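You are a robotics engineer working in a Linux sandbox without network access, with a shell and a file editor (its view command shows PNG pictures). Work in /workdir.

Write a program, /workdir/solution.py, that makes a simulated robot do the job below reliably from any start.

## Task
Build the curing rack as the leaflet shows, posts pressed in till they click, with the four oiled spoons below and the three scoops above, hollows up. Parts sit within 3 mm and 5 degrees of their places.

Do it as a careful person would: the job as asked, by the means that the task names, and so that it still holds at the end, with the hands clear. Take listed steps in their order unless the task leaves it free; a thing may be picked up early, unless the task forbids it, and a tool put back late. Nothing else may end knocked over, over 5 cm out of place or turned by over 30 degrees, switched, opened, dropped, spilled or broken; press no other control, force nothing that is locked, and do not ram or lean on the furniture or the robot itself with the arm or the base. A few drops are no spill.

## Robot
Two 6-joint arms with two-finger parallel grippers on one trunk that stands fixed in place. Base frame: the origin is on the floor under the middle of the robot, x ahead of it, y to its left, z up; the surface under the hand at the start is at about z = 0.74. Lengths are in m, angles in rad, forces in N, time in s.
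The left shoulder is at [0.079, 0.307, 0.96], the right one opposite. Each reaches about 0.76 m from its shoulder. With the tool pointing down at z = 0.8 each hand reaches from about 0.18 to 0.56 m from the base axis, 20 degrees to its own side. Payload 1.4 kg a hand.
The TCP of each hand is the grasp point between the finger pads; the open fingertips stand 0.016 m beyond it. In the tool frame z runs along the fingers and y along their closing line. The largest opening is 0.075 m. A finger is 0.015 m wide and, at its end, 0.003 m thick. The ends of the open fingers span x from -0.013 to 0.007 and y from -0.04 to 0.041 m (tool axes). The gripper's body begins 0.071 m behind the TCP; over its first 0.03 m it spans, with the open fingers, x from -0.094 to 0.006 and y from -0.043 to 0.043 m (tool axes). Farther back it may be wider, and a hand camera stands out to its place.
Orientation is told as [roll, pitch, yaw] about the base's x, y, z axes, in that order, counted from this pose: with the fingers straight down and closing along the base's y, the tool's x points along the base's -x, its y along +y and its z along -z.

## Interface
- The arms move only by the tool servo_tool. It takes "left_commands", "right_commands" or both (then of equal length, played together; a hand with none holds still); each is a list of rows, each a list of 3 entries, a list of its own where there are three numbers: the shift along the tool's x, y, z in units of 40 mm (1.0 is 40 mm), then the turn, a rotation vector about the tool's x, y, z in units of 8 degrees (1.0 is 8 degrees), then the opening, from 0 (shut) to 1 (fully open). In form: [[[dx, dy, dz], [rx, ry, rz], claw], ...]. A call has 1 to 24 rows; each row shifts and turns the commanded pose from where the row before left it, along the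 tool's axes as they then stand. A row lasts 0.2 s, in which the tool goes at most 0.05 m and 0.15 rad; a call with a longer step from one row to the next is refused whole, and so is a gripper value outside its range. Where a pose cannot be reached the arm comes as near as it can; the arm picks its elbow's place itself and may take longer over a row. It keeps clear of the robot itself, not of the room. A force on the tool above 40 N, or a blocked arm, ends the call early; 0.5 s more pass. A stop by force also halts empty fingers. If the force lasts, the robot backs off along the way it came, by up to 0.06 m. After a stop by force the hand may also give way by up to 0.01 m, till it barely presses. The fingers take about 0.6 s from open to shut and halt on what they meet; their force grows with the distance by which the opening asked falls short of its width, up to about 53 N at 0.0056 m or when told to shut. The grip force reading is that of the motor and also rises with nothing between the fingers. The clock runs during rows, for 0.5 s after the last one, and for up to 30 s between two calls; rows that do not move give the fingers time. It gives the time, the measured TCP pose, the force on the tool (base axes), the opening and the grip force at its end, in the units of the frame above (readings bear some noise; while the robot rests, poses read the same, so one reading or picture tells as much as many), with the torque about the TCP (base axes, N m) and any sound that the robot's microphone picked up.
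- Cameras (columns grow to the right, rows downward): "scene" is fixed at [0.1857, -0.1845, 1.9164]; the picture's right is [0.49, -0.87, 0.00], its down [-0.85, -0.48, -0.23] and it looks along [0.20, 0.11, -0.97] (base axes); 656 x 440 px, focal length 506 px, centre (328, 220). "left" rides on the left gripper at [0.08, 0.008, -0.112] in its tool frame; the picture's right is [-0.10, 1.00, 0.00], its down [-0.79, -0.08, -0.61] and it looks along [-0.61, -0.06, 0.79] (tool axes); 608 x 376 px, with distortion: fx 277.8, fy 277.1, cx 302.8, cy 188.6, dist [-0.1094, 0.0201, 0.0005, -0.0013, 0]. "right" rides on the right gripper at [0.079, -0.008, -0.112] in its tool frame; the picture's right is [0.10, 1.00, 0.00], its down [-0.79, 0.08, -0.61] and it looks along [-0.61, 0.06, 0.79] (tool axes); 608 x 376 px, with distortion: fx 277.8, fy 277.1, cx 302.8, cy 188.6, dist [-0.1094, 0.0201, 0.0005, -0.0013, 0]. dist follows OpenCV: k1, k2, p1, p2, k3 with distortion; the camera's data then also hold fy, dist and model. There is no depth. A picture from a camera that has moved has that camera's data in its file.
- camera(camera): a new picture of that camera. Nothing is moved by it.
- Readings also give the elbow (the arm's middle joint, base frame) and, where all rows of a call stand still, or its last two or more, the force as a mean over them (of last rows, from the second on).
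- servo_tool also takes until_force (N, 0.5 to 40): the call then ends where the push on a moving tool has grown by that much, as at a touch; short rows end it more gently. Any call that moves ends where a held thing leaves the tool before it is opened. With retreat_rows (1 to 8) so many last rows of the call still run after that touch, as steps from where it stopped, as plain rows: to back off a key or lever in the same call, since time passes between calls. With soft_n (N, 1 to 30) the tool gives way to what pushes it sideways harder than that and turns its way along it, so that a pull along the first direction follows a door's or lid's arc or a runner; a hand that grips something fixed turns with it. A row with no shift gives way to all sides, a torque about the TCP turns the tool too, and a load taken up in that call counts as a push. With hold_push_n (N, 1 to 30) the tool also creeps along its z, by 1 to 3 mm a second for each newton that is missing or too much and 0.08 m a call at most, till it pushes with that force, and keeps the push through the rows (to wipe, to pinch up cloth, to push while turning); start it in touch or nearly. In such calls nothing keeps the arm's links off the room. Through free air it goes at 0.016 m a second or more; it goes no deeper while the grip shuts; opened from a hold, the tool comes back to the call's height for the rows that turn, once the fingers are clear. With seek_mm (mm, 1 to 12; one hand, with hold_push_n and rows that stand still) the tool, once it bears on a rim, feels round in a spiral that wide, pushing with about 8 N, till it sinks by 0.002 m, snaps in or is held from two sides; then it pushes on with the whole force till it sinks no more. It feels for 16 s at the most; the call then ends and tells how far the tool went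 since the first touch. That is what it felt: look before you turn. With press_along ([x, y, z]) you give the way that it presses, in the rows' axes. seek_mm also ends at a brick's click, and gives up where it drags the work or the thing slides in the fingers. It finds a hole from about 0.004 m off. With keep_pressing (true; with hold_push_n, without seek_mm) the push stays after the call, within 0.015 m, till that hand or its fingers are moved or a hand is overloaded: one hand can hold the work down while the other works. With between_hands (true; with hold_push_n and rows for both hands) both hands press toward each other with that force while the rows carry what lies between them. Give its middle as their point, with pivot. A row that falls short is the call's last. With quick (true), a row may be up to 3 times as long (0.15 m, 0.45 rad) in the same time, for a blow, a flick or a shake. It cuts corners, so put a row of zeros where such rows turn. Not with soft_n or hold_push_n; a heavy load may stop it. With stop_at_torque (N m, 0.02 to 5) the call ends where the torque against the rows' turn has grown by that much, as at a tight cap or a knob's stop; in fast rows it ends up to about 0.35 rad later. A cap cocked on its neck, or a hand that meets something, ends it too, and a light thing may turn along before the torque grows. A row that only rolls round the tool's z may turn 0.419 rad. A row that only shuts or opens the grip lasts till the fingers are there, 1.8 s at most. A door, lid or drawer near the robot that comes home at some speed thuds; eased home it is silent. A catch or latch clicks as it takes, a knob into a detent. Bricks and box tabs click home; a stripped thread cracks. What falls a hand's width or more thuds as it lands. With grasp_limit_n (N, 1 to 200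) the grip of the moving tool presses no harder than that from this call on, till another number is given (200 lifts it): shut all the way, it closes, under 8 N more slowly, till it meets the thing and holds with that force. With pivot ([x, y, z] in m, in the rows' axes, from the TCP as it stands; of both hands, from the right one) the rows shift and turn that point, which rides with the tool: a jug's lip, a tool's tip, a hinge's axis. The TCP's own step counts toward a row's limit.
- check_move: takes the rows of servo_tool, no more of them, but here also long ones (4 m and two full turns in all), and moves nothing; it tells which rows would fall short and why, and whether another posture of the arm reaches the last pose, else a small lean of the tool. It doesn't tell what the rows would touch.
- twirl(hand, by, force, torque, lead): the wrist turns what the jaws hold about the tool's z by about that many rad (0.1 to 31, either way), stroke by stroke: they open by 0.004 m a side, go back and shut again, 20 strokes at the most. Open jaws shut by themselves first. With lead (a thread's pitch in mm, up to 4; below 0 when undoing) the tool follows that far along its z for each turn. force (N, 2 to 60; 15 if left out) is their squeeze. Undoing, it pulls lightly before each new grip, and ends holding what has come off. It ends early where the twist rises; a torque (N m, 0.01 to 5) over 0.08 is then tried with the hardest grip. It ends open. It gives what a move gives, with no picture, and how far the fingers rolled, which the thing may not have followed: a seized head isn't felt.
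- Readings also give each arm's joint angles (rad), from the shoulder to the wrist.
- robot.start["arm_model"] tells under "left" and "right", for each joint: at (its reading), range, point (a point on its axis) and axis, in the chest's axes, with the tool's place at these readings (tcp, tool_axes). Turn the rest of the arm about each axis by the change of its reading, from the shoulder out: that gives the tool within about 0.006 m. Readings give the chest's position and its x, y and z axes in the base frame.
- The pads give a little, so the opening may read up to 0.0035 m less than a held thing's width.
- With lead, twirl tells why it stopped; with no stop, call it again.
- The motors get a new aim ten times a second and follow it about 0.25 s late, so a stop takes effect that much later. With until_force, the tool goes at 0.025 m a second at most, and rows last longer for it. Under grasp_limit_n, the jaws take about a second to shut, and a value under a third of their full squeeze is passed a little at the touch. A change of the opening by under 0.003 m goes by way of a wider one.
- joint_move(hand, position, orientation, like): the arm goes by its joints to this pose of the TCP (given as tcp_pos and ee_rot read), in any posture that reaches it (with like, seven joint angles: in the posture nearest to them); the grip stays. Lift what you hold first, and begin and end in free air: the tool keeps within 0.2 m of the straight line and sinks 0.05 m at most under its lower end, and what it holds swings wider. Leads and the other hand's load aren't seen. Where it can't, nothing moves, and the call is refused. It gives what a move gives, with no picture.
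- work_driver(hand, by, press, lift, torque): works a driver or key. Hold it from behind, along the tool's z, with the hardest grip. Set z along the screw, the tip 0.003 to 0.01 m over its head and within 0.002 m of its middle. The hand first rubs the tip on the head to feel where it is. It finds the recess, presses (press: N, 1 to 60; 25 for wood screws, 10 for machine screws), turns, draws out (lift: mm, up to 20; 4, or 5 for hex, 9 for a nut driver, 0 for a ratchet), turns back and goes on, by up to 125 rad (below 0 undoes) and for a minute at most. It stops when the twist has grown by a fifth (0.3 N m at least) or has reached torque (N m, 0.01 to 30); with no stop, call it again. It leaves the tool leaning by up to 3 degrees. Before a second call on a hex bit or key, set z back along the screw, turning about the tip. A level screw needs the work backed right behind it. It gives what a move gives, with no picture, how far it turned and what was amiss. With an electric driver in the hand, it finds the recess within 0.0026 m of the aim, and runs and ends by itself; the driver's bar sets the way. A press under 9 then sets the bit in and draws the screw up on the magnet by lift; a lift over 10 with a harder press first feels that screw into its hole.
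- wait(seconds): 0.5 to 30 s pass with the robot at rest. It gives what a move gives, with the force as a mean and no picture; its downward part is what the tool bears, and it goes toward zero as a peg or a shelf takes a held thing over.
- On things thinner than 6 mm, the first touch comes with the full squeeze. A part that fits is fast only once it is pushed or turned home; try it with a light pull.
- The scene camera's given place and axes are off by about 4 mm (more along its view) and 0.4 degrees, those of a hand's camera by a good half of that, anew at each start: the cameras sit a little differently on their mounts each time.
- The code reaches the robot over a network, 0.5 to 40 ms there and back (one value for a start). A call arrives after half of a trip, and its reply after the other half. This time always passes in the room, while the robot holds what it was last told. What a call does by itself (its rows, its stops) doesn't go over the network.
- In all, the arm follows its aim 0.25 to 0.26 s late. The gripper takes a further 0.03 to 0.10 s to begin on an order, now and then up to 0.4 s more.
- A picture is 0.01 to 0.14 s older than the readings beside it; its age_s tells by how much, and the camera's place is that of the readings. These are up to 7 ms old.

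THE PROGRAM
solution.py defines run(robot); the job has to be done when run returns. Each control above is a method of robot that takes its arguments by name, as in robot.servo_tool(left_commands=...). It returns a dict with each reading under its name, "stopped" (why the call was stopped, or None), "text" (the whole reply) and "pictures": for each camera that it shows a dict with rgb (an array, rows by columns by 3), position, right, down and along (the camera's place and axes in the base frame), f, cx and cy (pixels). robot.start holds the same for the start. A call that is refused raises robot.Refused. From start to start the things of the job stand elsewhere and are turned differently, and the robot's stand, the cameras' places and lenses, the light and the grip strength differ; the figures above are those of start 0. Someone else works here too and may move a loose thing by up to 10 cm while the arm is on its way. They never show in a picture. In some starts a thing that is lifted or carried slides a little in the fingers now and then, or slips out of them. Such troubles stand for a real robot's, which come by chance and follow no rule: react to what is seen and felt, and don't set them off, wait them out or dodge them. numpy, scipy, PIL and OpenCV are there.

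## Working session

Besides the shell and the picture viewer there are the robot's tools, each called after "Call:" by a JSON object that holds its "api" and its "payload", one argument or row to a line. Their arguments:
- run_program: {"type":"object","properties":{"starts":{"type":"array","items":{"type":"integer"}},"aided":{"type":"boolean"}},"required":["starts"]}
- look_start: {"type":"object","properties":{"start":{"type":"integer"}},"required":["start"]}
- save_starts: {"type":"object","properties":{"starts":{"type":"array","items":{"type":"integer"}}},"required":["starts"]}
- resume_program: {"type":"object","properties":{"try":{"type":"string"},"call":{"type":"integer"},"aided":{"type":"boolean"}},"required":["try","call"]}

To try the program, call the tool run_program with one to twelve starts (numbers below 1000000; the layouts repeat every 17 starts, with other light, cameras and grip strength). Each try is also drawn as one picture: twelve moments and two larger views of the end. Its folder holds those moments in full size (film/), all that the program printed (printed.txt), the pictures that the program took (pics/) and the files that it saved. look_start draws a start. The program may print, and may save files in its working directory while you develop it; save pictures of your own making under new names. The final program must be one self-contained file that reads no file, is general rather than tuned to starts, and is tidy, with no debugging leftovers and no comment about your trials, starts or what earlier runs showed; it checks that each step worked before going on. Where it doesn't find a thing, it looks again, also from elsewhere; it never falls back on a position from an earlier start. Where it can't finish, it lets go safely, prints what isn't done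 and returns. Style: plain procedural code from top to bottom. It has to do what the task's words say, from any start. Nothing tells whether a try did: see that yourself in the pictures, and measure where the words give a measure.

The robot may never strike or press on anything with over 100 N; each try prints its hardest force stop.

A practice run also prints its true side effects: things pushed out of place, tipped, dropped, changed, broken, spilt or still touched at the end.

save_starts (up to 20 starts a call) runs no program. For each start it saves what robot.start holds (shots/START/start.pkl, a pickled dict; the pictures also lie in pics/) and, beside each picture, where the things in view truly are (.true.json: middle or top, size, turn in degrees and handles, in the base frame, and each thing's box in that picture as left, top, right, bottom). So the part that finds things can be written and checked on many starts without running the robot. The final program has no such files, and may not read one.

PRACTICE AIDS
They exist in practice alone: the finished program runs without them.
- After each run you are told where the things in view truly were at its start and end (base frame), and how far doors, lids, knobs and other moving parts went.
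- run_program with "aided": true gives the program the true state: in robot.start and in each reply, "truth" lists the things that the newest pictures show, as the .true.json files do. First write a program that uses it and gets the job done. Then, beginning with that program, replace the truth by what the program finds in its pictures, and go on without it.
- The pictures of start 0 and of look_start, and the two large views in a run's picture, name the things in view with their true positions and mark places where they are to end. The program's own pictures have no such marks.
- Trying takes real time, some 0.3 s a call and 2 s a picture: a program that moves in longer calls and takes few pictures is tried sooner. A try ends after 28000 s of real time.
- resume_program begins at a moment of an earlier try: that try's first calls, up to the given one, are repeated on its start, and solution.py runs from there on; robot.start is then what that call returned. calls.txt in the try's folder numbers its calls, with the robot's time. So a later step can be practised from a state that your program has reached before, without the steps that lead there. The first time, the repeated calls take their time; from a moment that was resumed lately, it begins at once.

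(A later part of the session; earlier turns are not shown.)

View /workdir/v/m0.png

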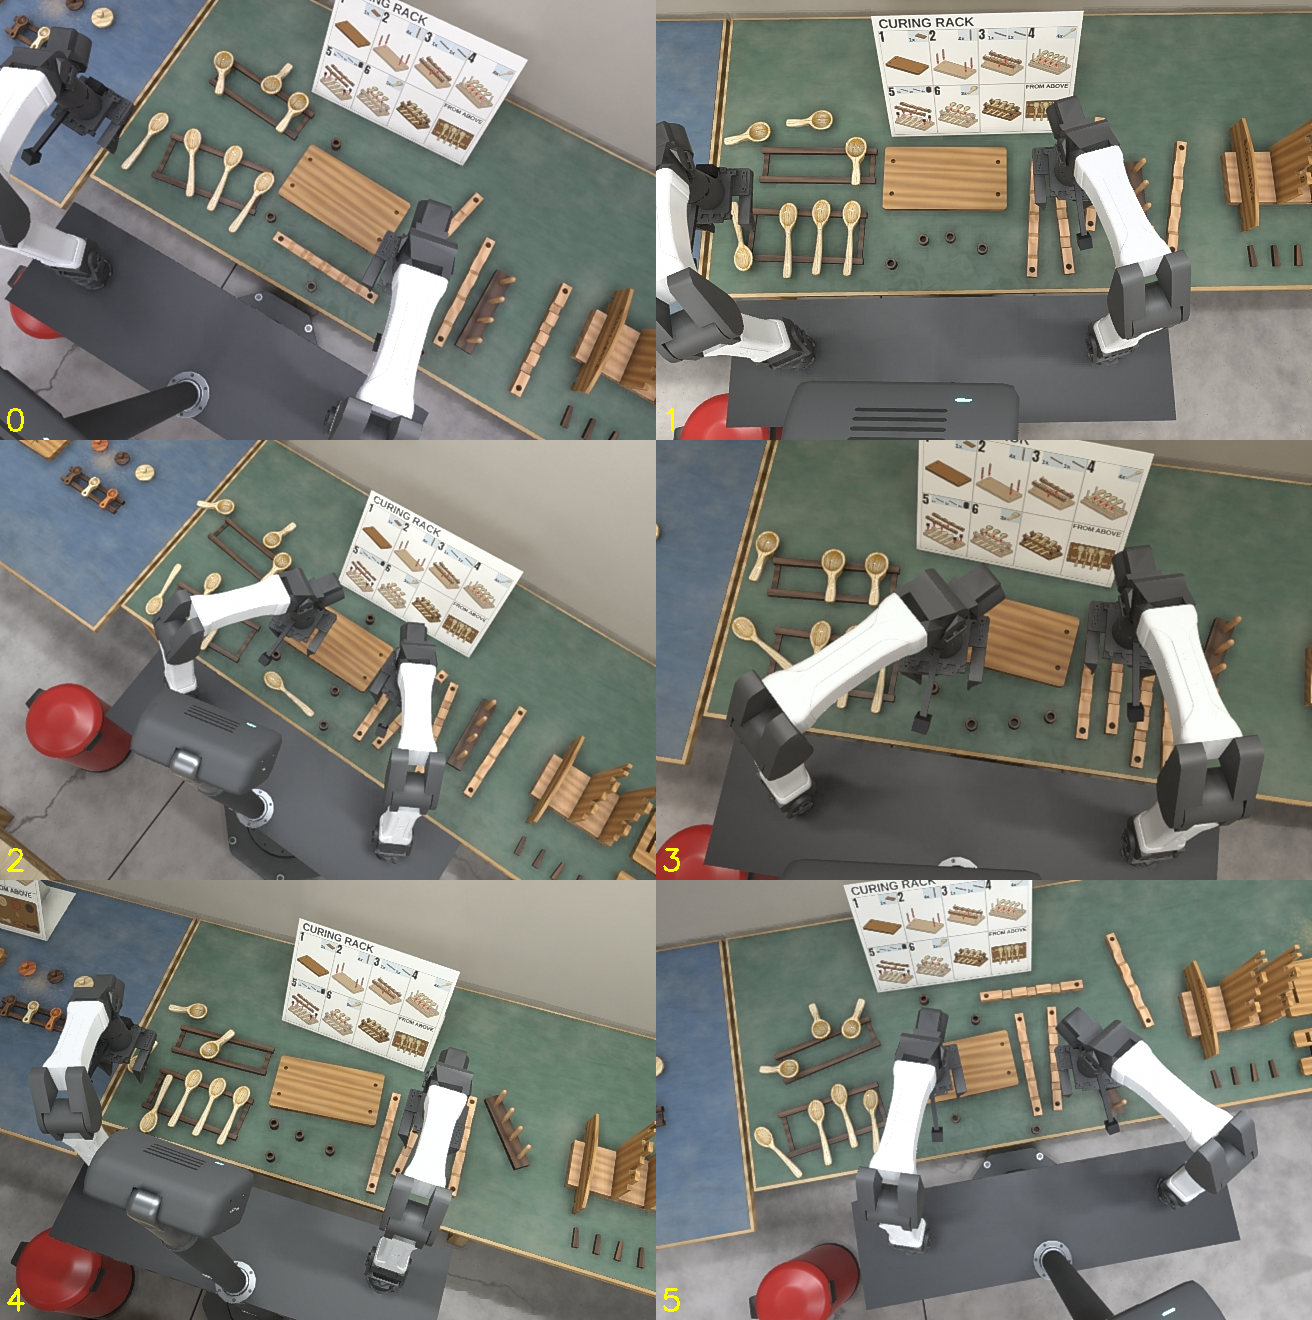

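View /workdir/v/m1.png

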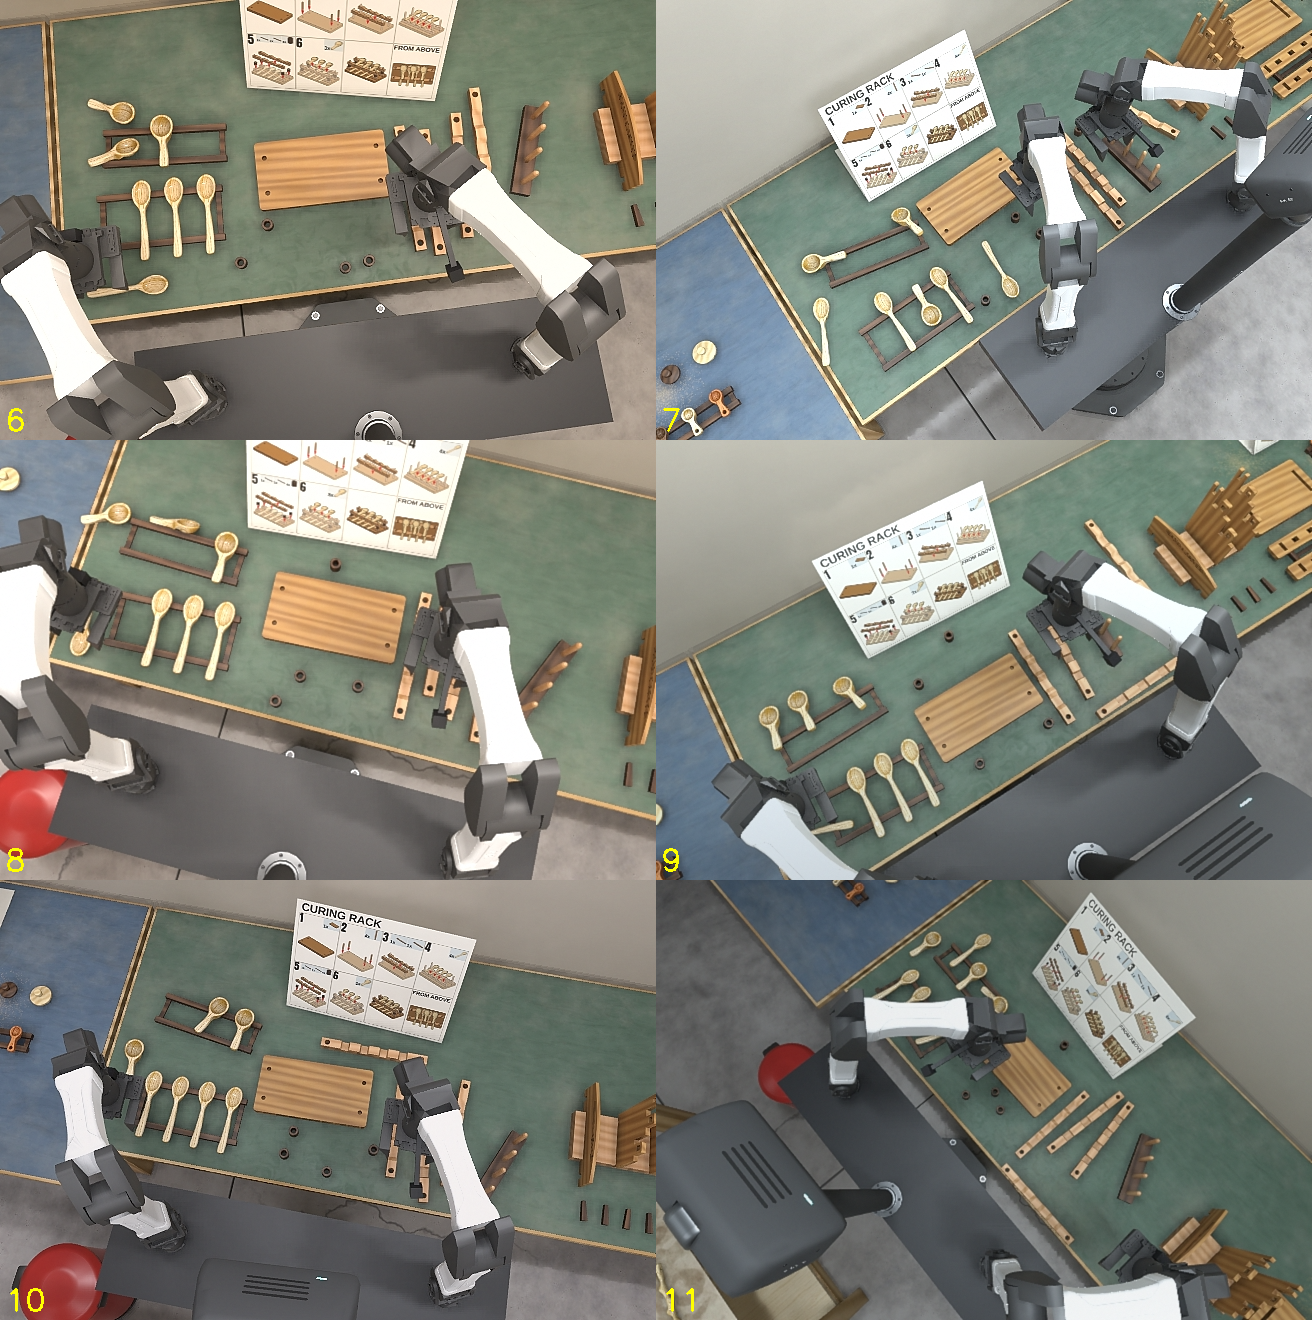

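View /workdir/v/m2.png

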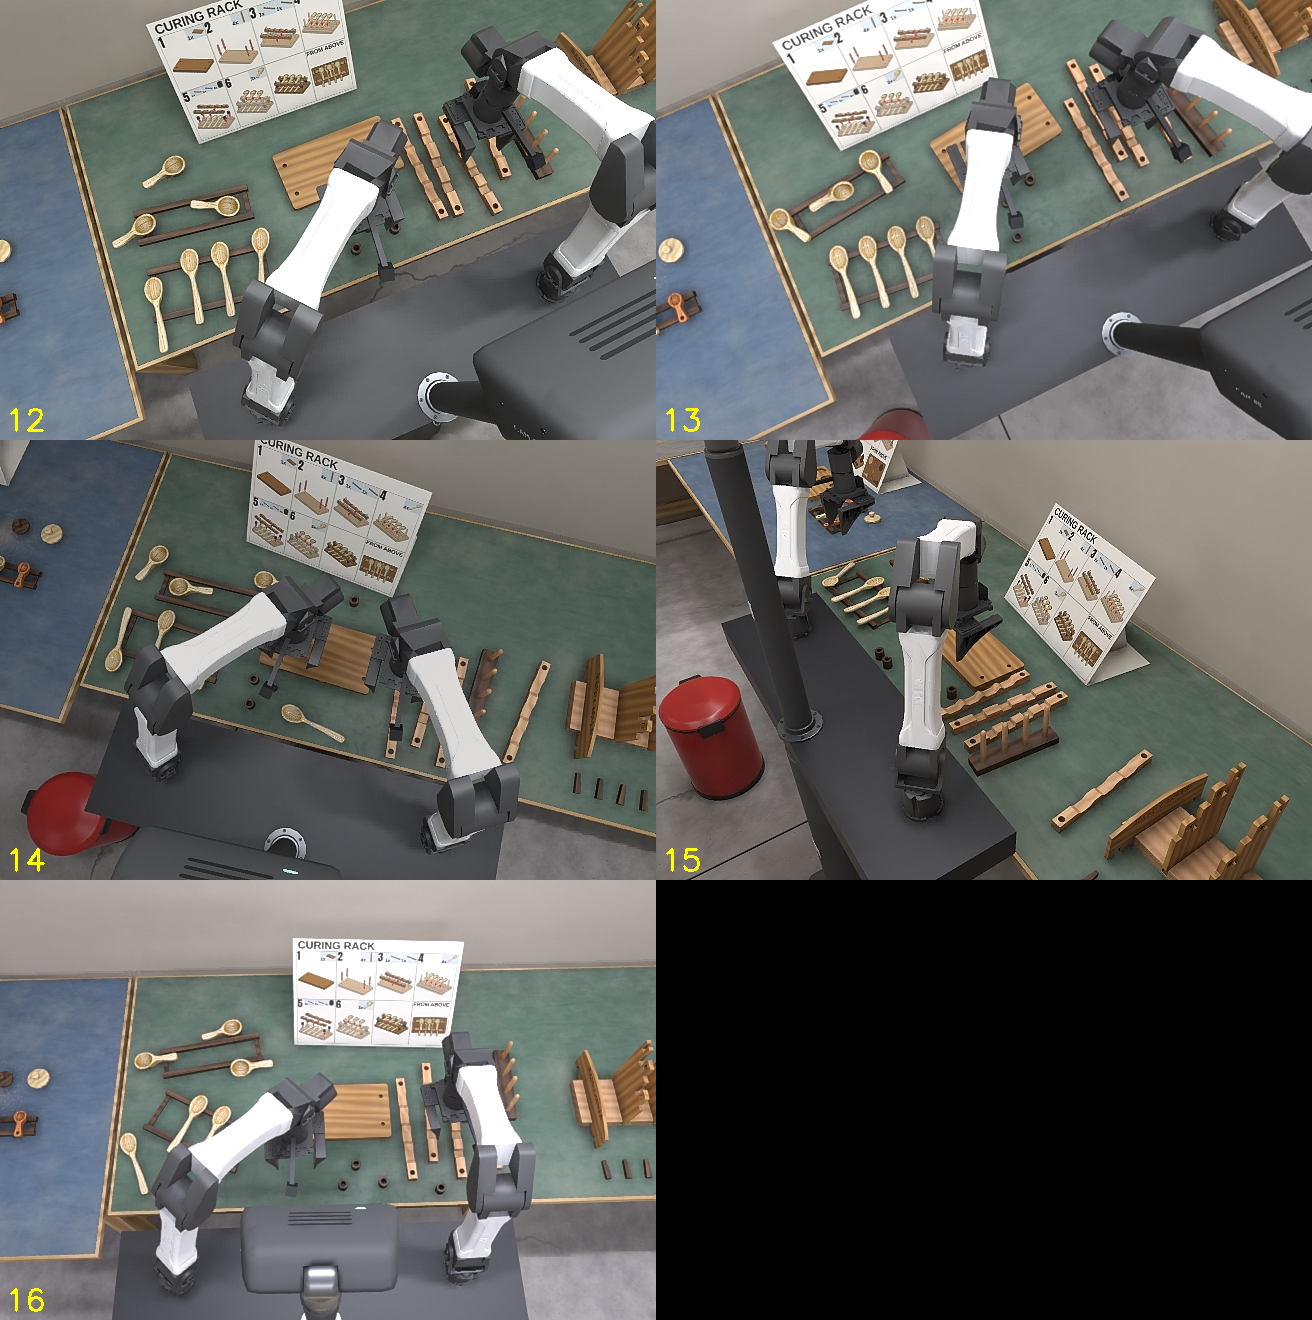

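```bash
cd /workdir; python3 -c "
import json
for i in range(17):
    T={}
    for c in ['scene','left','right']:
        for t in json.load(open(f'shots/{i}/pics/000_{c}.true.json'))['things']:
            T[(t['name'],tuple(t['centre']))]=t
    print('---',i)
    print('; '.join(f\"{k[0].replace('oiled ','').replace(' comb','C')} {t['centre'][0]:.2f},{t['centre'][1]:.2f},{t['centre'][2]:.3f} y{t['yaw']:.0f}\"+(f' T{t[\"tilt\"]}' if t['tilt'] else '') for k,t in sorted(T.items())))
    if i<17: print({k[0]:t['size'] for k,t in T.items() if 'post' in k[0] or 'board' in k[0]})
"
python3 -c "
import pickle,numpy as np,cv2
s=pickle.load(open('shots/1/start.pkl','rb'))
im=s['pictures']['scene']['rgb'][:,:,::-1]
a=cv2.resize(im[5:140,210:435],None,fx=5,fy=5,interpolation=cv2.INTER_CUBIC)
s=pickle.load(open('shots/3/start.pkl','rb'))
im=s['pictures']['scene']['rgb'][:,:,::-1]
b=cv2.resize(im[0:150,260:485],None,fx=5,fy=5,interpolation=cv2.INTER_CUBIC)
cv2.imwrite('v/a.png',np.vstack([a,b]))
"
```

```text
--- 0
drip board 0.49,-0.06,0.749 y-93; scoop 0.61,0.16,0.764 y-5; scoop 0.62,0.37,0.764 y22; scoop 0.68,0.24,0.760 y177 T11; spoon 0.37,0.13,0.759 y-1 T4; spoon 0.37,0.44,0.746 y-3; spoon 0.38,0.30,0.760 y30; spoon 0.39,0.21,0.760 y9; scoop bowlC 0.43,-0.41,0.751 y0; scoop handleC 0.52,-0.30,0.751 y-13; spacer 0.26,-0.38,0.753 y-153; spacer 0.27,-0.10,0.753 y81; spacer 0.36,0.07,0.753 y31; spacer 0.60,0.03,0.753 y-175; spoon bowlC 0.32,-0.10,0.751 y87; spoon handleC 0.43,-0.60,0.751 y179
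{'drip board': [0.284, 0.15, 0.018]}
--- 1
drip board 0.45,0.02,0.749 y89; scoop 0.49,0.23,0.764 y-1; scoop 0.56,0.49,0.750 y-78; scoop 0.59,0.34,0.750 y-89; spoon 0.30,0.37,0.760 y2; spoon 0.31,0.23,0.760 y-3; spoon 0.31,0.30,0.760 y-3; spoon 0.32,0.48,0.755 y-162 T7; scoop bowlC 0.39,-0.51,0.751 y-10; scoop handleC 0.36,-0.25,0.751 y4; spacer 0.25,0.14,0.753 y26; spacer 0.28,-0.06,0.753 y-4; spacer 0.30,0.07,0.753 y-133; spacer 0.31,0.01,0.753 y15; spoon bowlC 0.35,-0.18,0.751 y-4; spoon handleC 0.45,-0.33,0.751 y-8
{'drip board': [0.284, 0.15, 0.018]}
--- 2
drip board 0.43,0.10,0.749 y-90; scoop 0.51,0.36,0.764 y-7; scoop 0.58,0.63,0.750 y-69; scoop 0.61,0.42,0.750 y166; spoon 0.24,0.12,0.746 y83; spoon 0.29,0.59,0.746 y-170; spoon 0.29,0.39,0.760 y4; spoon 0.32,0.47,0.760 y10; scoop bowlC 0.42,-0.41,0.751 y179; scoop handleC 0.39,-0.17,0.751 y-9; spacer 0.22,-0.01,0.753 y54; spacer 0.31,0.21,0.753 y-131; spacer 0.32,0.02,0.753 y-100; spacer 0.54,0.06,0.753 y12; spoon bowlC 0.38,-0.10,0.751 y0; spoon handleC 0.38,-0.25,0.751 y-170
{'drip board': [0.284, 0.15, 0.018]}
--- 3
drip board 0.43,-0.02,0.749 y83; scoop 0.50,0.35,0.764 y4; scoop 0.51,0.26,0.764 y4; scoop 0.53,0.52,0.750 y-12; spoon 0.32,0.28,0.760 y0; spoon 0.32,0.35,0.760 y0; spoon 0.32,0.21,0.760 y0; spoon 0.34,0.47,0.751 y58 T4; scoop bowlC 0.34,-0.36,0.751 y2; scoop handleC 0.40,-0.25,0.751 y0; spacer 0.24,0.02,0.753 y-51; spacer 0.25,-0.06,0.753 y50; spacer 0.28,-0.13,0.753 y-121; spacer 0.30,0.11,0.753 y4; spoon bowlC 0.38,-0.20,0.751 y0; spoon handleC 0.34,-0.31,0.751 y-3
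{'drip board': [0.284, 0.15, 0.018]}
--- 4
drip board 0.49,-0.04,0.749 y96; scoop 0.44,0.47,0.750 y171; scoop 0.53,0.28,0.764 y155; scoop 0.61,0.41,0.750 y-86; spoon 0.32,0.37,0.760 y-179; spoon 0.35,0.17,0.760 y-3; spoon 0.35,0.24,0.760 y-3; spoon 0.35,0.31,0.760 y-3; scoop bowlC 0.45,-0.41,0.751 y1; scoop handleC 0.45,-0.29,0.751 y-8; spacer 0.27,0.04,0.753 y-132; spacer 0.33,-0.10,0.753 y170; spacer 0.35,-0.01,0.753 y-115; spacer 0.36,0.06,0.753 y-115; spoon bowlC 0.40,-0.22,0.751 y1; spoon handleC 0.43,-0.35,0.751 y-3
{'drip board': [0.284, 0.15, 0.018]}
--- 5
drip board 0.45,0.13,0.749 y-88; scoop 0.53,0.60,0.757 y-103 T9; scoop 0.63,0.38,0.764 y154; scoop 0.64,0.48,0.758 y-166 T9; spoon 0.32,0.63,0.746 y34; spoon 0.35,0.51,0.760 y5; spoon 0.35,0.38,0.759 y0 T15; spoon 0.38,0.44,0.760 y8; scoop bowlC 0.61,-0.36,0.751 y-169; scoop handleC 0.62,-0.09,0.751 y87; spacer 0.26,-0.03,0.753 y174; spacer 0.32,0.17,0.753 y51; spacer 0.57,0.07,0.753 y169; spacer 0.65,0.20,0.753 y127; spoon bowlC 0.43,-0.04,0.751 y0; spoon handleC 0.43,-0.12,0.751 y-8
{'drip board': [0.284, 0.15, 0.018]}
--- 6
drip board 0.49,0.03,0.749 y-91; scoop 0.59,0.48,0.758 y-77 T27; scoop 0.60,0.37,0.764 y-4; scoop 0.69,0.48,0.750 y-118; spoon 0.29,0.47,0.746 y-90; spoon 0.43,0.29,0.760 y-2; spoon 0.43,0.36,0.760 y-2; spoon 0.43,0.42,0.760 y-2; scoop bowlC 0.49,-0.32,0.751 y-2; scoop handleC 0.41,-0.19,0.751 y-2; spacer 0.28,0.01,0.753 y-103; spacer 0.28,-0.04,0.753 y-21; spacer 0.31,0.23,0.753 y162; spacer 0.39,0.17,0.753 y89; spoon bowlC 0.43,-0.15,0.751 y1; spoon handleC 0.44,-0.26,0.751 y-4
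{'drip board': [0.284, 0.15, 0.018]}
--- 7
drip board 0.50,0.20,0.749 y92; scoop 0.33,0.48,0.758 y174 T12; scoop 0.54,0.39,0.765 y8 T24; scoop 0.57,0.62,0.764 y70 T7; spoon 0.30,0.27,0.746 y173; spoon 0.31,0.41,0.760 y0; spoon 0.34,0.56,0.760 y-1; spoon 0.42,0.72,0.746 y-26; scoop bowlC 0.44,-0.32,0.751 y-160; scoop handleC 0.33,-0.06,0.751 y-1; spacer 0.25,0.35,0.753 y1; spacer 0.31,0.13,0.753 y131; spacer 0.38,0.15,0.753 y126; spacer 0.49,-0.15,0.753 y-145; spoon bowlC 0.38,0.02,0.751 y-3; spoon handleC 0.38,-0.10,0.751 y0
{'drip board': [0.284, 0.15, 0.018]}
--- 8
drip board 0.47,0.04,0.749 y-87; scoop 0.54,0.30,0.764 y-2; scoop 0.57,0.58,0.750 y-70; scoop 0.59,0.43,0.755 y-94 T50; spoon 0.34,0.55,0.746 y-175; spoon 0.35,0.40,0.760 y2; spoon 0.36,0.33,0.760 y2; spoon 0.36,0.26,0.760 y2; scoop bowlC 0.43,-0.30,0.751 y2; scoop handleC 0.49,-0.19,0.751 y1; spacer 0.27,0.11,0.753 y-179; spacer 0.33,0.07,0.753 y139; spacer 0.34,-0.05,0.753 y-13; spacer 0.59,0.06,0.753 y-110; spoon bowlC 0.43,-0.14,0.751 y0; spoon handleC 0.46,-0.25,0.751 y-4
{'drip board': [0.284, 0.15, 0.018]}
--- 9
drip board 0.38,0.01,0.749 y-89; scoop 0.56,0.26,0.765 y13 T22; scoop 0.59,0.38,0.758 y-1 T12; scoop 0.59,0.46,0.758 y-10 T12; spoon 0.31,0.20,0.760 y-3; spoon 0.31,0.27,0.760 y-3; spoon 0.32,0.34,0.760 y-3; spoon 0.32,0.47,0.750 y71 T4; scoop bowlC 0.53,-0.53,0.751 y-178; scoop handleC 0.21,-0.37,0.751 y92; spacer 0.25,-0.12,0.753 y114; spacer 0.26,0.08,0.753 y147; spacer 0.50,0.10,0.753 y133; spacer 0.57,-0.03,0.753 y179; spoon bowlC 0.36,-0.17,0.751 y-1; spoon handleC 0.39,-0.26,0.751 y-6
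{'drip board': [0.284, 0.15, 0.018]}
--- 10
drip board 0.48,0.07,0.749 y-88; scoop 0.47,0.54,0.750 y2; scoop 0.60,0.29,0.764 y-9; scoop 0.62,0.37,0.764 y-31; spoon 0.36,0.26,0.760 y-1; spoon 0.36,0.33,0.760 y-1; spoon 0.36,0.40,0.760 y-1; spoon 0.36,0.47,0.760 y-1; scoop bowlC 0.44,-0.30,0.751 y-3; scoop handleC 0.39,-0.23,0.751 y6; spacer 0.28,-0.00,0.753 y23; spacer 0.30,0.11,0.753 y51; spacer 0.35,-0.10,0.753 y-168; spacer 0.36,0.10,0.753 y-71; spoon bowlC 0.43,-0.15,0.751 y2; spoon handleC 0.61,-0.06,0.751 y-90
{'drip board': [0.284, 0.15, 0.018]}
--- 11
drip board 0.48,0.05,0.749 y-90; scoop 0.52,0.55,0.750 y-7; scoop 0.55,0.37,0.764 y-2; scoop 0.56,0.27,0.758 y-87 T39; spoon 0.35,0.43,0.760 y-7; spoon 0.35,0.50,0.760 y-7; spoon 0.37,0.28,0.760 y-23; spoon 0.61,0.44,0.757 y3 T9; scoop bowlC 0.25,-0.27,0.751 y91; scoop handleC 0.51,-0.20,0.751 y-4; spacer 0.30,0.09,0.753 y-150; spacer 0.34,-0.01,0.753 y148; spacer 0.37,0.04,0.753 y4; spacer 0.62,0.01,0.753 y62; spoon bowlC 0.43,-0.14,0.751 y0; spoon handleC 0.51,-0.27,0.751 y9
{'drip board': [0.284, 0.15, 0.018]}
--- 12
drip board 0.52,-0.02,0.749 y-89; scoop 0.52,0.28,0.756 y-115 T12; scoop 0.53,0.48,0.755 y-81 T5; scoop 0.65,0.38,0.750 y-78; spoon 0.32,0.48,0.760 y-5 T7; spoon 0.34,0.23,0.760 y-19; spoon 0.34,0.32,0.760 y-8; spoon 0.35,0.39,0.760 y-8; scoop bowlC 0.47,-0.40,0.751 y-8; scoop handleC 0.42,-0.24,0.751 y-4; spacer 0.30,0.02,0.753 y-178; spacer 0.31,-0.08,0.753 y-156; spacer 0.34,-0.03,0.753 y-47; spacer 0.35,0.12,0.753 y-175; spoon bowlC 0.43,-0.20,0.751 y0; spoon handleC 0.40,-0.31,0.751 y2
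{'drip board': [0.284, 0.15, 0.018]}
--- 13
drip board 0.47,0.04,0.749 y-82; scoop 0.48,0.56,0.758 y29 T13; scoop 0.51,0.45,0.756 y-81 T53; scoop 0.51,0.33,0.764 y7; spoon 0.29,0.28,0.760 y-6; spoon 0.29,0.35,0.760 y-6; spoon 0.30,0.42,0.760 y-6; spoon 0.31,0.49,0.760 y-6; scoop bowlC 0.37,-0.34,0.751 y3; scoop handleC 0.43,-0.21,0.751 y0; spacer 0.23,0.10,0.753 y112; spacer 0.30,0.14,0.753 y41; spacer 0.32,0.08,0.753 y180; spacer 0.34,0.01,0.753 y170; spoon bowlC 0.34,-0.16,0.751 y2; spoon handleC 0.40,-0.25,0.751 y-1
{'drip board': [0.284, 0.15, 0.018]}
--- 14
drip board 0.42,0.04,0.749 y-93; scoop 0.49,0.41,0.750 y98; scoop 0.54,0.54,0.750 y-27; scoop 0.56,0.21,0.750 y89; spoon 0.23,0.02,0.746 y77; spoon 0.32,0.54,0.760 y-174; spoon 0.33,0.31,0.760 y-3; spoon 0.33,0.45,0.760 y-3; scoop bowlC 0.39,-0.48,0.751 y-12; scoop handleC 0.38,-0.24,0.751 y-4; spacer 0.24,0.18,0.753 y43; spacer 0.30,0.14,0.753 y-72; spacer 0.30,0.19,0.753 y-152; spacer 0.56,-0.00,0.753 y-80; spoon bowlC 0.34,-0.17,0.751 y4; spoon handleC 0.35,-0.30,0.751 y179
{'drip board': [0.284, 0.15, 0.018]}
--- 15
drip board 0.44,0.14,0.749 y-91; scoop 0.49,0.52,0.754 y-90 T35; scoop 0.51,0.41,0.764 y-1; scoop 0.59,0.62,0.750 y-123; spoon 0.30,0.64,0.754 y-141 T7; spoon 0.31,0.53,0.760 y6; spoon 0.32,0.46,0.760 y6; spoon 0.32,0.39,0.760 y6; scoop bowlC 0.41,-0.40,0.751 y-174; scoop handleC 0.38,-0.10,0.751 y-4; spacer 0.23,0.20,0.753 y-1; spacer 0.23,0.24,0.753 y171; spacer 0.31,0.01,0.753 y-39; spacer 0.55,0.19,0.753 y38; spoon bowlC 0.36,-0.04,0.751 y0; spoon handleC 0.38,-0.15,0.751 y1
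{'drip board': [0.284, 0.15, 0.018]}
--- 16
drip board 0.48,-0.05,0.749 y-90; scoop 0.62,0.17,0.754 y96 T43; scoop 0.64,0.42,0.754 y97 T6; scoop 0.73,0.25,0.750 y-74; spoon 0.36,0.45,0.746 y22; spoon 0.39,0.20,0.760 y-28; spoon 0.42,0.27,0.760 y-28; spoon 0.45,0.33,0.760 y-28; scoop bowlC 0.45,-0.44,0.751 y5; scoop handleC 0.47,-0.30,0.751 y178; spacer 0.27,-0.30,0.753 y-14; spacer 0.28,-0.06,0.753 y-83; spacer 0.29,-0.16,0.753 y74; spacer 0.33,-0.10,0.753 y110; spoon bowlC 0.43,-0.23,0.751 y2; spoon handleC 0.43,-0.36,0.751 y0
{'drip board': [0.284, 0.15, 0.018]}
```

View /workdir/v/a.png

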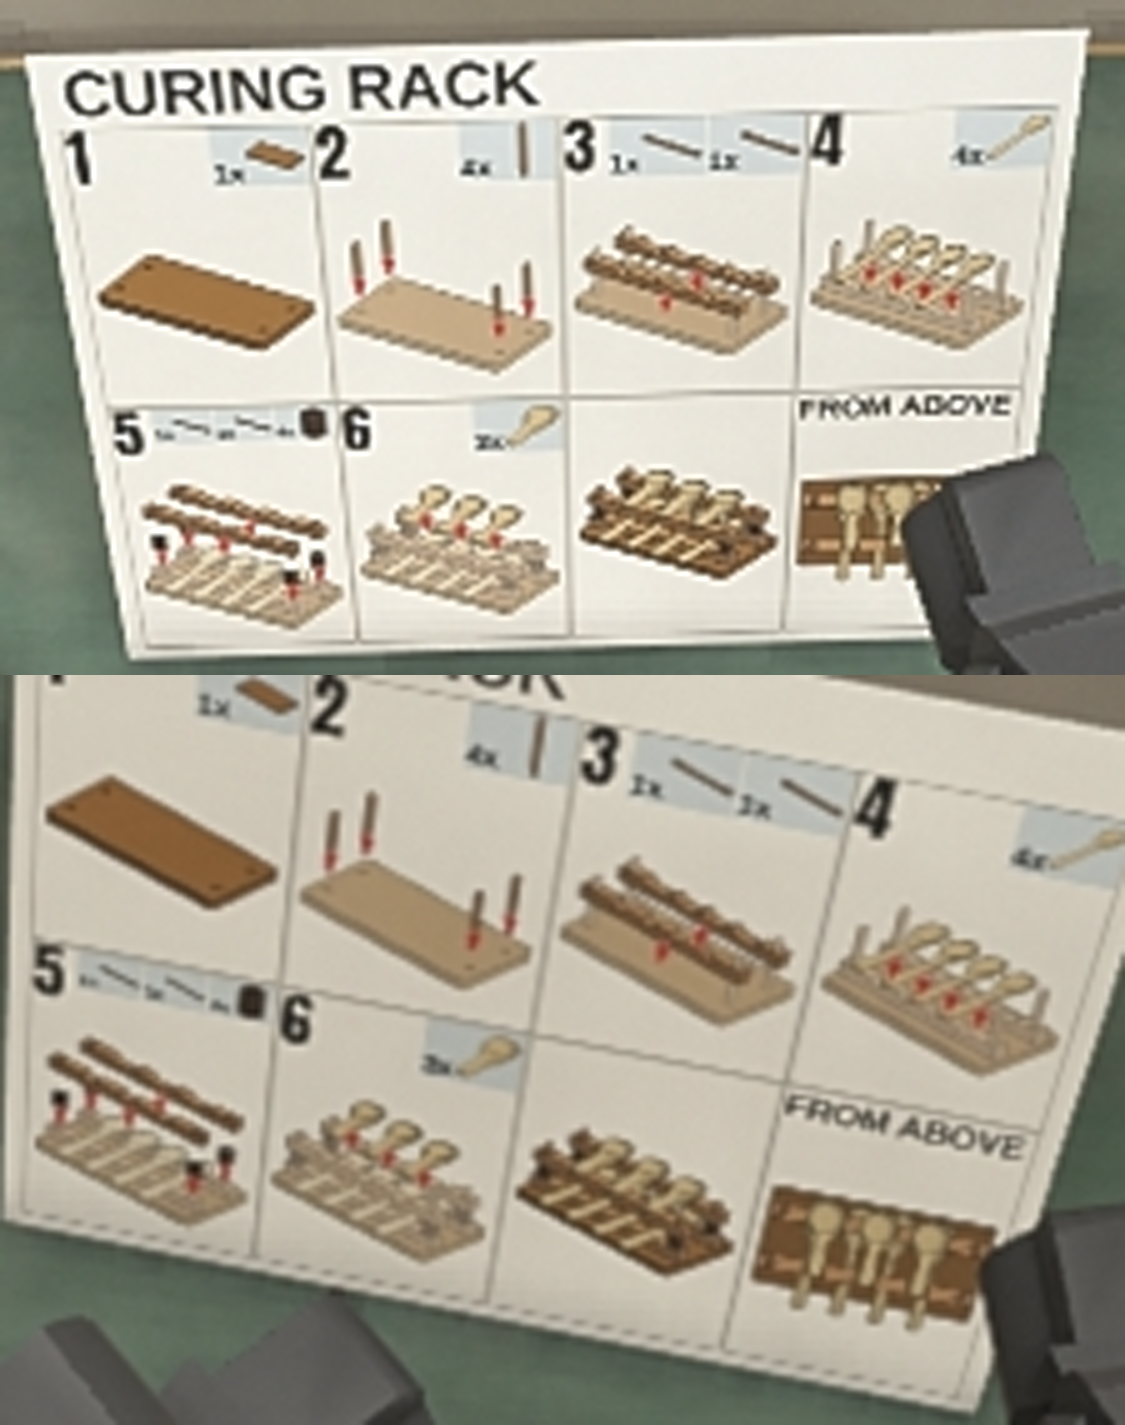

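```bash
cd /workdir; cat > solution.py <<'EOF'
import numpy as np, pickle, time, os
from scipy.spatial.transform import Rotation as Rot
R0=np.diag([-1.,1,-1])
def rpy(r): return Rot.from_euler('xyz',r).as_matrix()@R0
def run(robot):
    print(os.getcwd(), os.listdir('.'), os.cpu_count())
    print([a for a in dir(robot) if not a.startswith('_')])
    st=robot.start
    print(st.get('truth'))
    def pose(r,h): return np.array(r[h+'_tcp_pos']),rpy(r[h+'_ee_rot'])
    h='right'
    t=time.time()
    r=robot.servo_tool(right_commands=[[[0,0,0],[0,0,0],1]])
    print(time.time()-t,r['text'],r.keys(),r['pictures'].keys())
    def step(d,n=1,rot=(0,0,0)):
        t=time.time()
        r=robot.servo_tool(right_commands=[[[x/40/n for x in d],[x/8/n for x in rot],1]]*n)
        print(d,rot,r['time'],r['right_tcp_pos'],r['right_ee_rot'],r['right_wrist_force'],r['right_joint angles'],list(r['pictures']),round(time.time()-t,2))
        return r
    for i in range(3): step([0,0,0])
    step([-60,0,0],3)
    for i in range(2): step([0,0,0])
    for i in range(6): step([-1,0,0])
    for i in range(10): step([1,0,0])
    for i in range(8): step([0,1,0])
    for i in range(10): step([0,-1,0])
    for i in range(8): step([0,0,1])
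    for i in range(12): step([0,0,-1])
    t=time.time()
    r=robot.camera(camera='right')
    print(time.time()-t,r['text'],r.keys(),r['pictures'].keys())
    r=robot.check_move(right_commands=[[[-10,0,0],[0,0,0],1]])
    print(r)
    r=robot.wait(seconds=0.5)
    print(r)
EOF
```

```text
(no output)
```

Call:
{"api": "run_program", "payload": {
  "starts": [1],
  "aided": true
}}

```text
start 1: the program ran to its end; ended at 45 s after 64 calls; force stops 0; side effects: none; picture: runs/003_start1/film.png
truly, at the start (base frame, m): drip board middle [0.446, 0.019, 0.749], turned 89.0 degrees; spacer middle [0.248, 0.139, 0.753], turned 26.0 degrees; spacer middle [0.301, 0.068, 0.753], turned -133.0 degrees; spacer middle [0.279, -0.064, 0.753], turned -4.0 degrees; spacer middle [0.306, 0.008, 0.753], turned 15.0 degrees; spoon handle comb middle [0.452, -0.328, 0.751], turned -8.0 degrees; spoon bowl comb middle [0.351, -0.183, 0.751], turned -4.0 degrees; oiled spoon middle [0.317, 0.484, 0.755], turned -162.0 degrees; oiled spoon middle [0.304, 0.372, 0.76], turned 2.0 degrees; oiled spoon middle [0.311, 0.302, 0.76], turned -3.0 degrees; oiled spoon middle [0.307, 0.233, 0.76], turned -3.0 degrees; scoop handle comb middle [0.356, -0.247, 0.751], turned 4.0 degrees; scoop bowl comb middle [0.39, -0.511, 0.751], turned -10.0 degrees; oiled scoop middle [0.559, 0.486, 0.75], turned -78.0 degrees; oiled scoop middle [0.593, 0.342, 0.75], turned -89.0 degrees; oiled scoop middle [0.487, 0.225, 0.764], turned -1.0 degrees
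truly, at the end (base frame, m): drip board middle [0.446, 0.019, 0.749], turned 89.0 degrees; spacer middle [0.248, 0.139, 0.753], turned 26.0 degrees; spacer middle [0.301, 0.068, 0.753], turned -133.0 degrees; spacer middle [0.279, -0.064, 0.753], turned -4.0 degrees; spacer middle [0.306, 0.008, 0.753], turned 15.0 degrees; spoon handle comb middle [0.452, -0.328, 0.751], turned -8.0 degrees; spoon bowl comb middle [0.351, -0.183, 0.751], turned -4.0 degrees; oiled spoon middle [0.317, 0.484, 0.755], turned -162.0 degrees; oiled spoon middle [0.304, 0.372, 0.76], turned 2.0 degrees; oiled spoon middle [0.311, 0.302, 0.76], turned -3.0 degrees; oiled spoon middle [0.307, 0.233, 0.76], turned -3.0 degrees; scoop handle comb middle [0.356, -0.247, 0.751], turned 4.0 degrees; scoop bowl comb middle [0.39, -0.511, 0.751], turned -10.0 degrees; oiled scoop middle [0.559, 0.486, 0.75], turned -78.0 degrees; oiled scoop middle [0.593, 0.342, 0.75], turned -89.0 degrees; oiled scoop middle [0.487, 0.225, 0.764], turned -1.0 degrees
: [0.202, 0.393, 0.0, 1.419, 1.321, 1.564, 0.201], 'right_elbow': [0.1779, -0.2738, 1.2044], 'chest position': [0.0002, -0.0001, 0.96], 'chest axes': [[1.0, 0.0, 0.0], [0.0, 1.0, 0.0], [0.0, 0.0, 1.0]], 'truth': [{'name': 'drip board', 'centre': [0.446, 0.019, 0.749], 'size': [0.284, 0.15, 0.018], 'yaw': 89.0, 'tilt': 0, 'foot_top_z': [0.74, 0.758]}, {'name': 'spacer', 'centre': [0.248, 0.139, 0.753], 'size': [0.024, 0.024, 0.026], 'yaw': 26.0, 'tilt': 0, 'foot_top_z': [0.74, 0.766]}, {'name': 'spacer', 'centre': [0.301, 0.068, 0.753], 'size': [0.024, 0.024, 0.026], 'yaw': -133.0, 'tilt': 0, 'foot_top_z': [0.74, 0.766]}, {'name': 'spacer', 'centre': [0.279, -0.064, 0.753], 'size': [0.024, 0.024, 0.026], 'yaw': -4.0, 'tilt': 0, 'foot_top_z': [0.74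, 0.766]}, {'name': 'spacer', 'centre': [0.306, 0.008, 0.753], 'size': [0.024, 0.024, 0.026], 'yaw': 15.0, 'tilt': 0, 'foot_top_z': [0.74, 0.766]}, {'name': 'spoon handle comb', 'centre': [0.452, -0.328, 0.751], 'size': [0.275, 0.022, 0.022], 'yaw': -8.0, 'tilt': 0, 'foot_top_z': [0.74, 0.762]}, {'name': 'spoon bowl comb', 'centre': [0.351, -0.183, 0.751], 'size': [0.275, 0.022, 0.022], 'yaw': -4.0, 'tilt': 0, 'foot_top_z': [0.74, 0.762]}, {'name': 'oiled spoon', 'centre': [0.317, 0.484, 0.755], 'size': [0.172, 0.04, 0.012], 'yaw': -162.0, 'tilt': 7, 'foot_top_z': [0.739, 0.771]}, {'name': 'oiled spoon', 'centre': [0.304, 0.372, 0.76], 'size': [0.172, 0.04, 0.012], 'yaw': 2.0, 'tilt': 0, 'foot_top_z': [0.754, 0.766]}, {'name': 'oiled spoon', 'centre': [0.311, 0.302, 0.76], 'size': [0.172, 0.04, 0.012], 'yaw': -3.0, 'tilt': 0, 'foot_top_z': [0.754, 0.766]}, {'name': 'oiled spoon', 'centre': [0.307, 0.233, 0.76], 'size': [0.172, 0.04, 0.012], 'yaw': -3.0, 'tilt': 0, 'foot_top_z': [0.754, 0.766]}, {'name': 'scoop handle comb', 'centre': [0.356, -0.247, 0.751], 'size': [0.275, 0.022, 0.022], 'yaw': 4.0, 'tilt': 0, 'foot_top_z': [0.74, 0.762]}, {'name': 'scoop bowl comb', 'centre': [0.39, -0.511, 0.751], 'size': [0.275, 0.022, 0.022], 'yaw': -10.0, 'tilt': 0, 'foot_top_z': [0.74, 0.762]}, {'name': 'oiled scoop', 'centre': [0.559, 0.486, 0.75], 'size': [0.114, 0.049, 0.02], 'yaw': -78.0, 'tilt': 0, 'foot_top_z': [0.74, 0.76]}, {'name': 'oiled scoop', 'centre': [0.593, 0.342, 0.75], 'size': [0.114, 0.049, 0.02], 'yaw': -89.0, 'tilt': 0, 'foot_top_z': [0.74, 0.76]}, {'name': 'oiled scoop', 'centre': [0.487, 0.225, 0.764], 'size': [0.114, 0.049, 0.02], 'yaw': -1.0, 'tilt': 0, 'foot_top_z': [0.754, 0.774]}], 'pictures': {}}
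```

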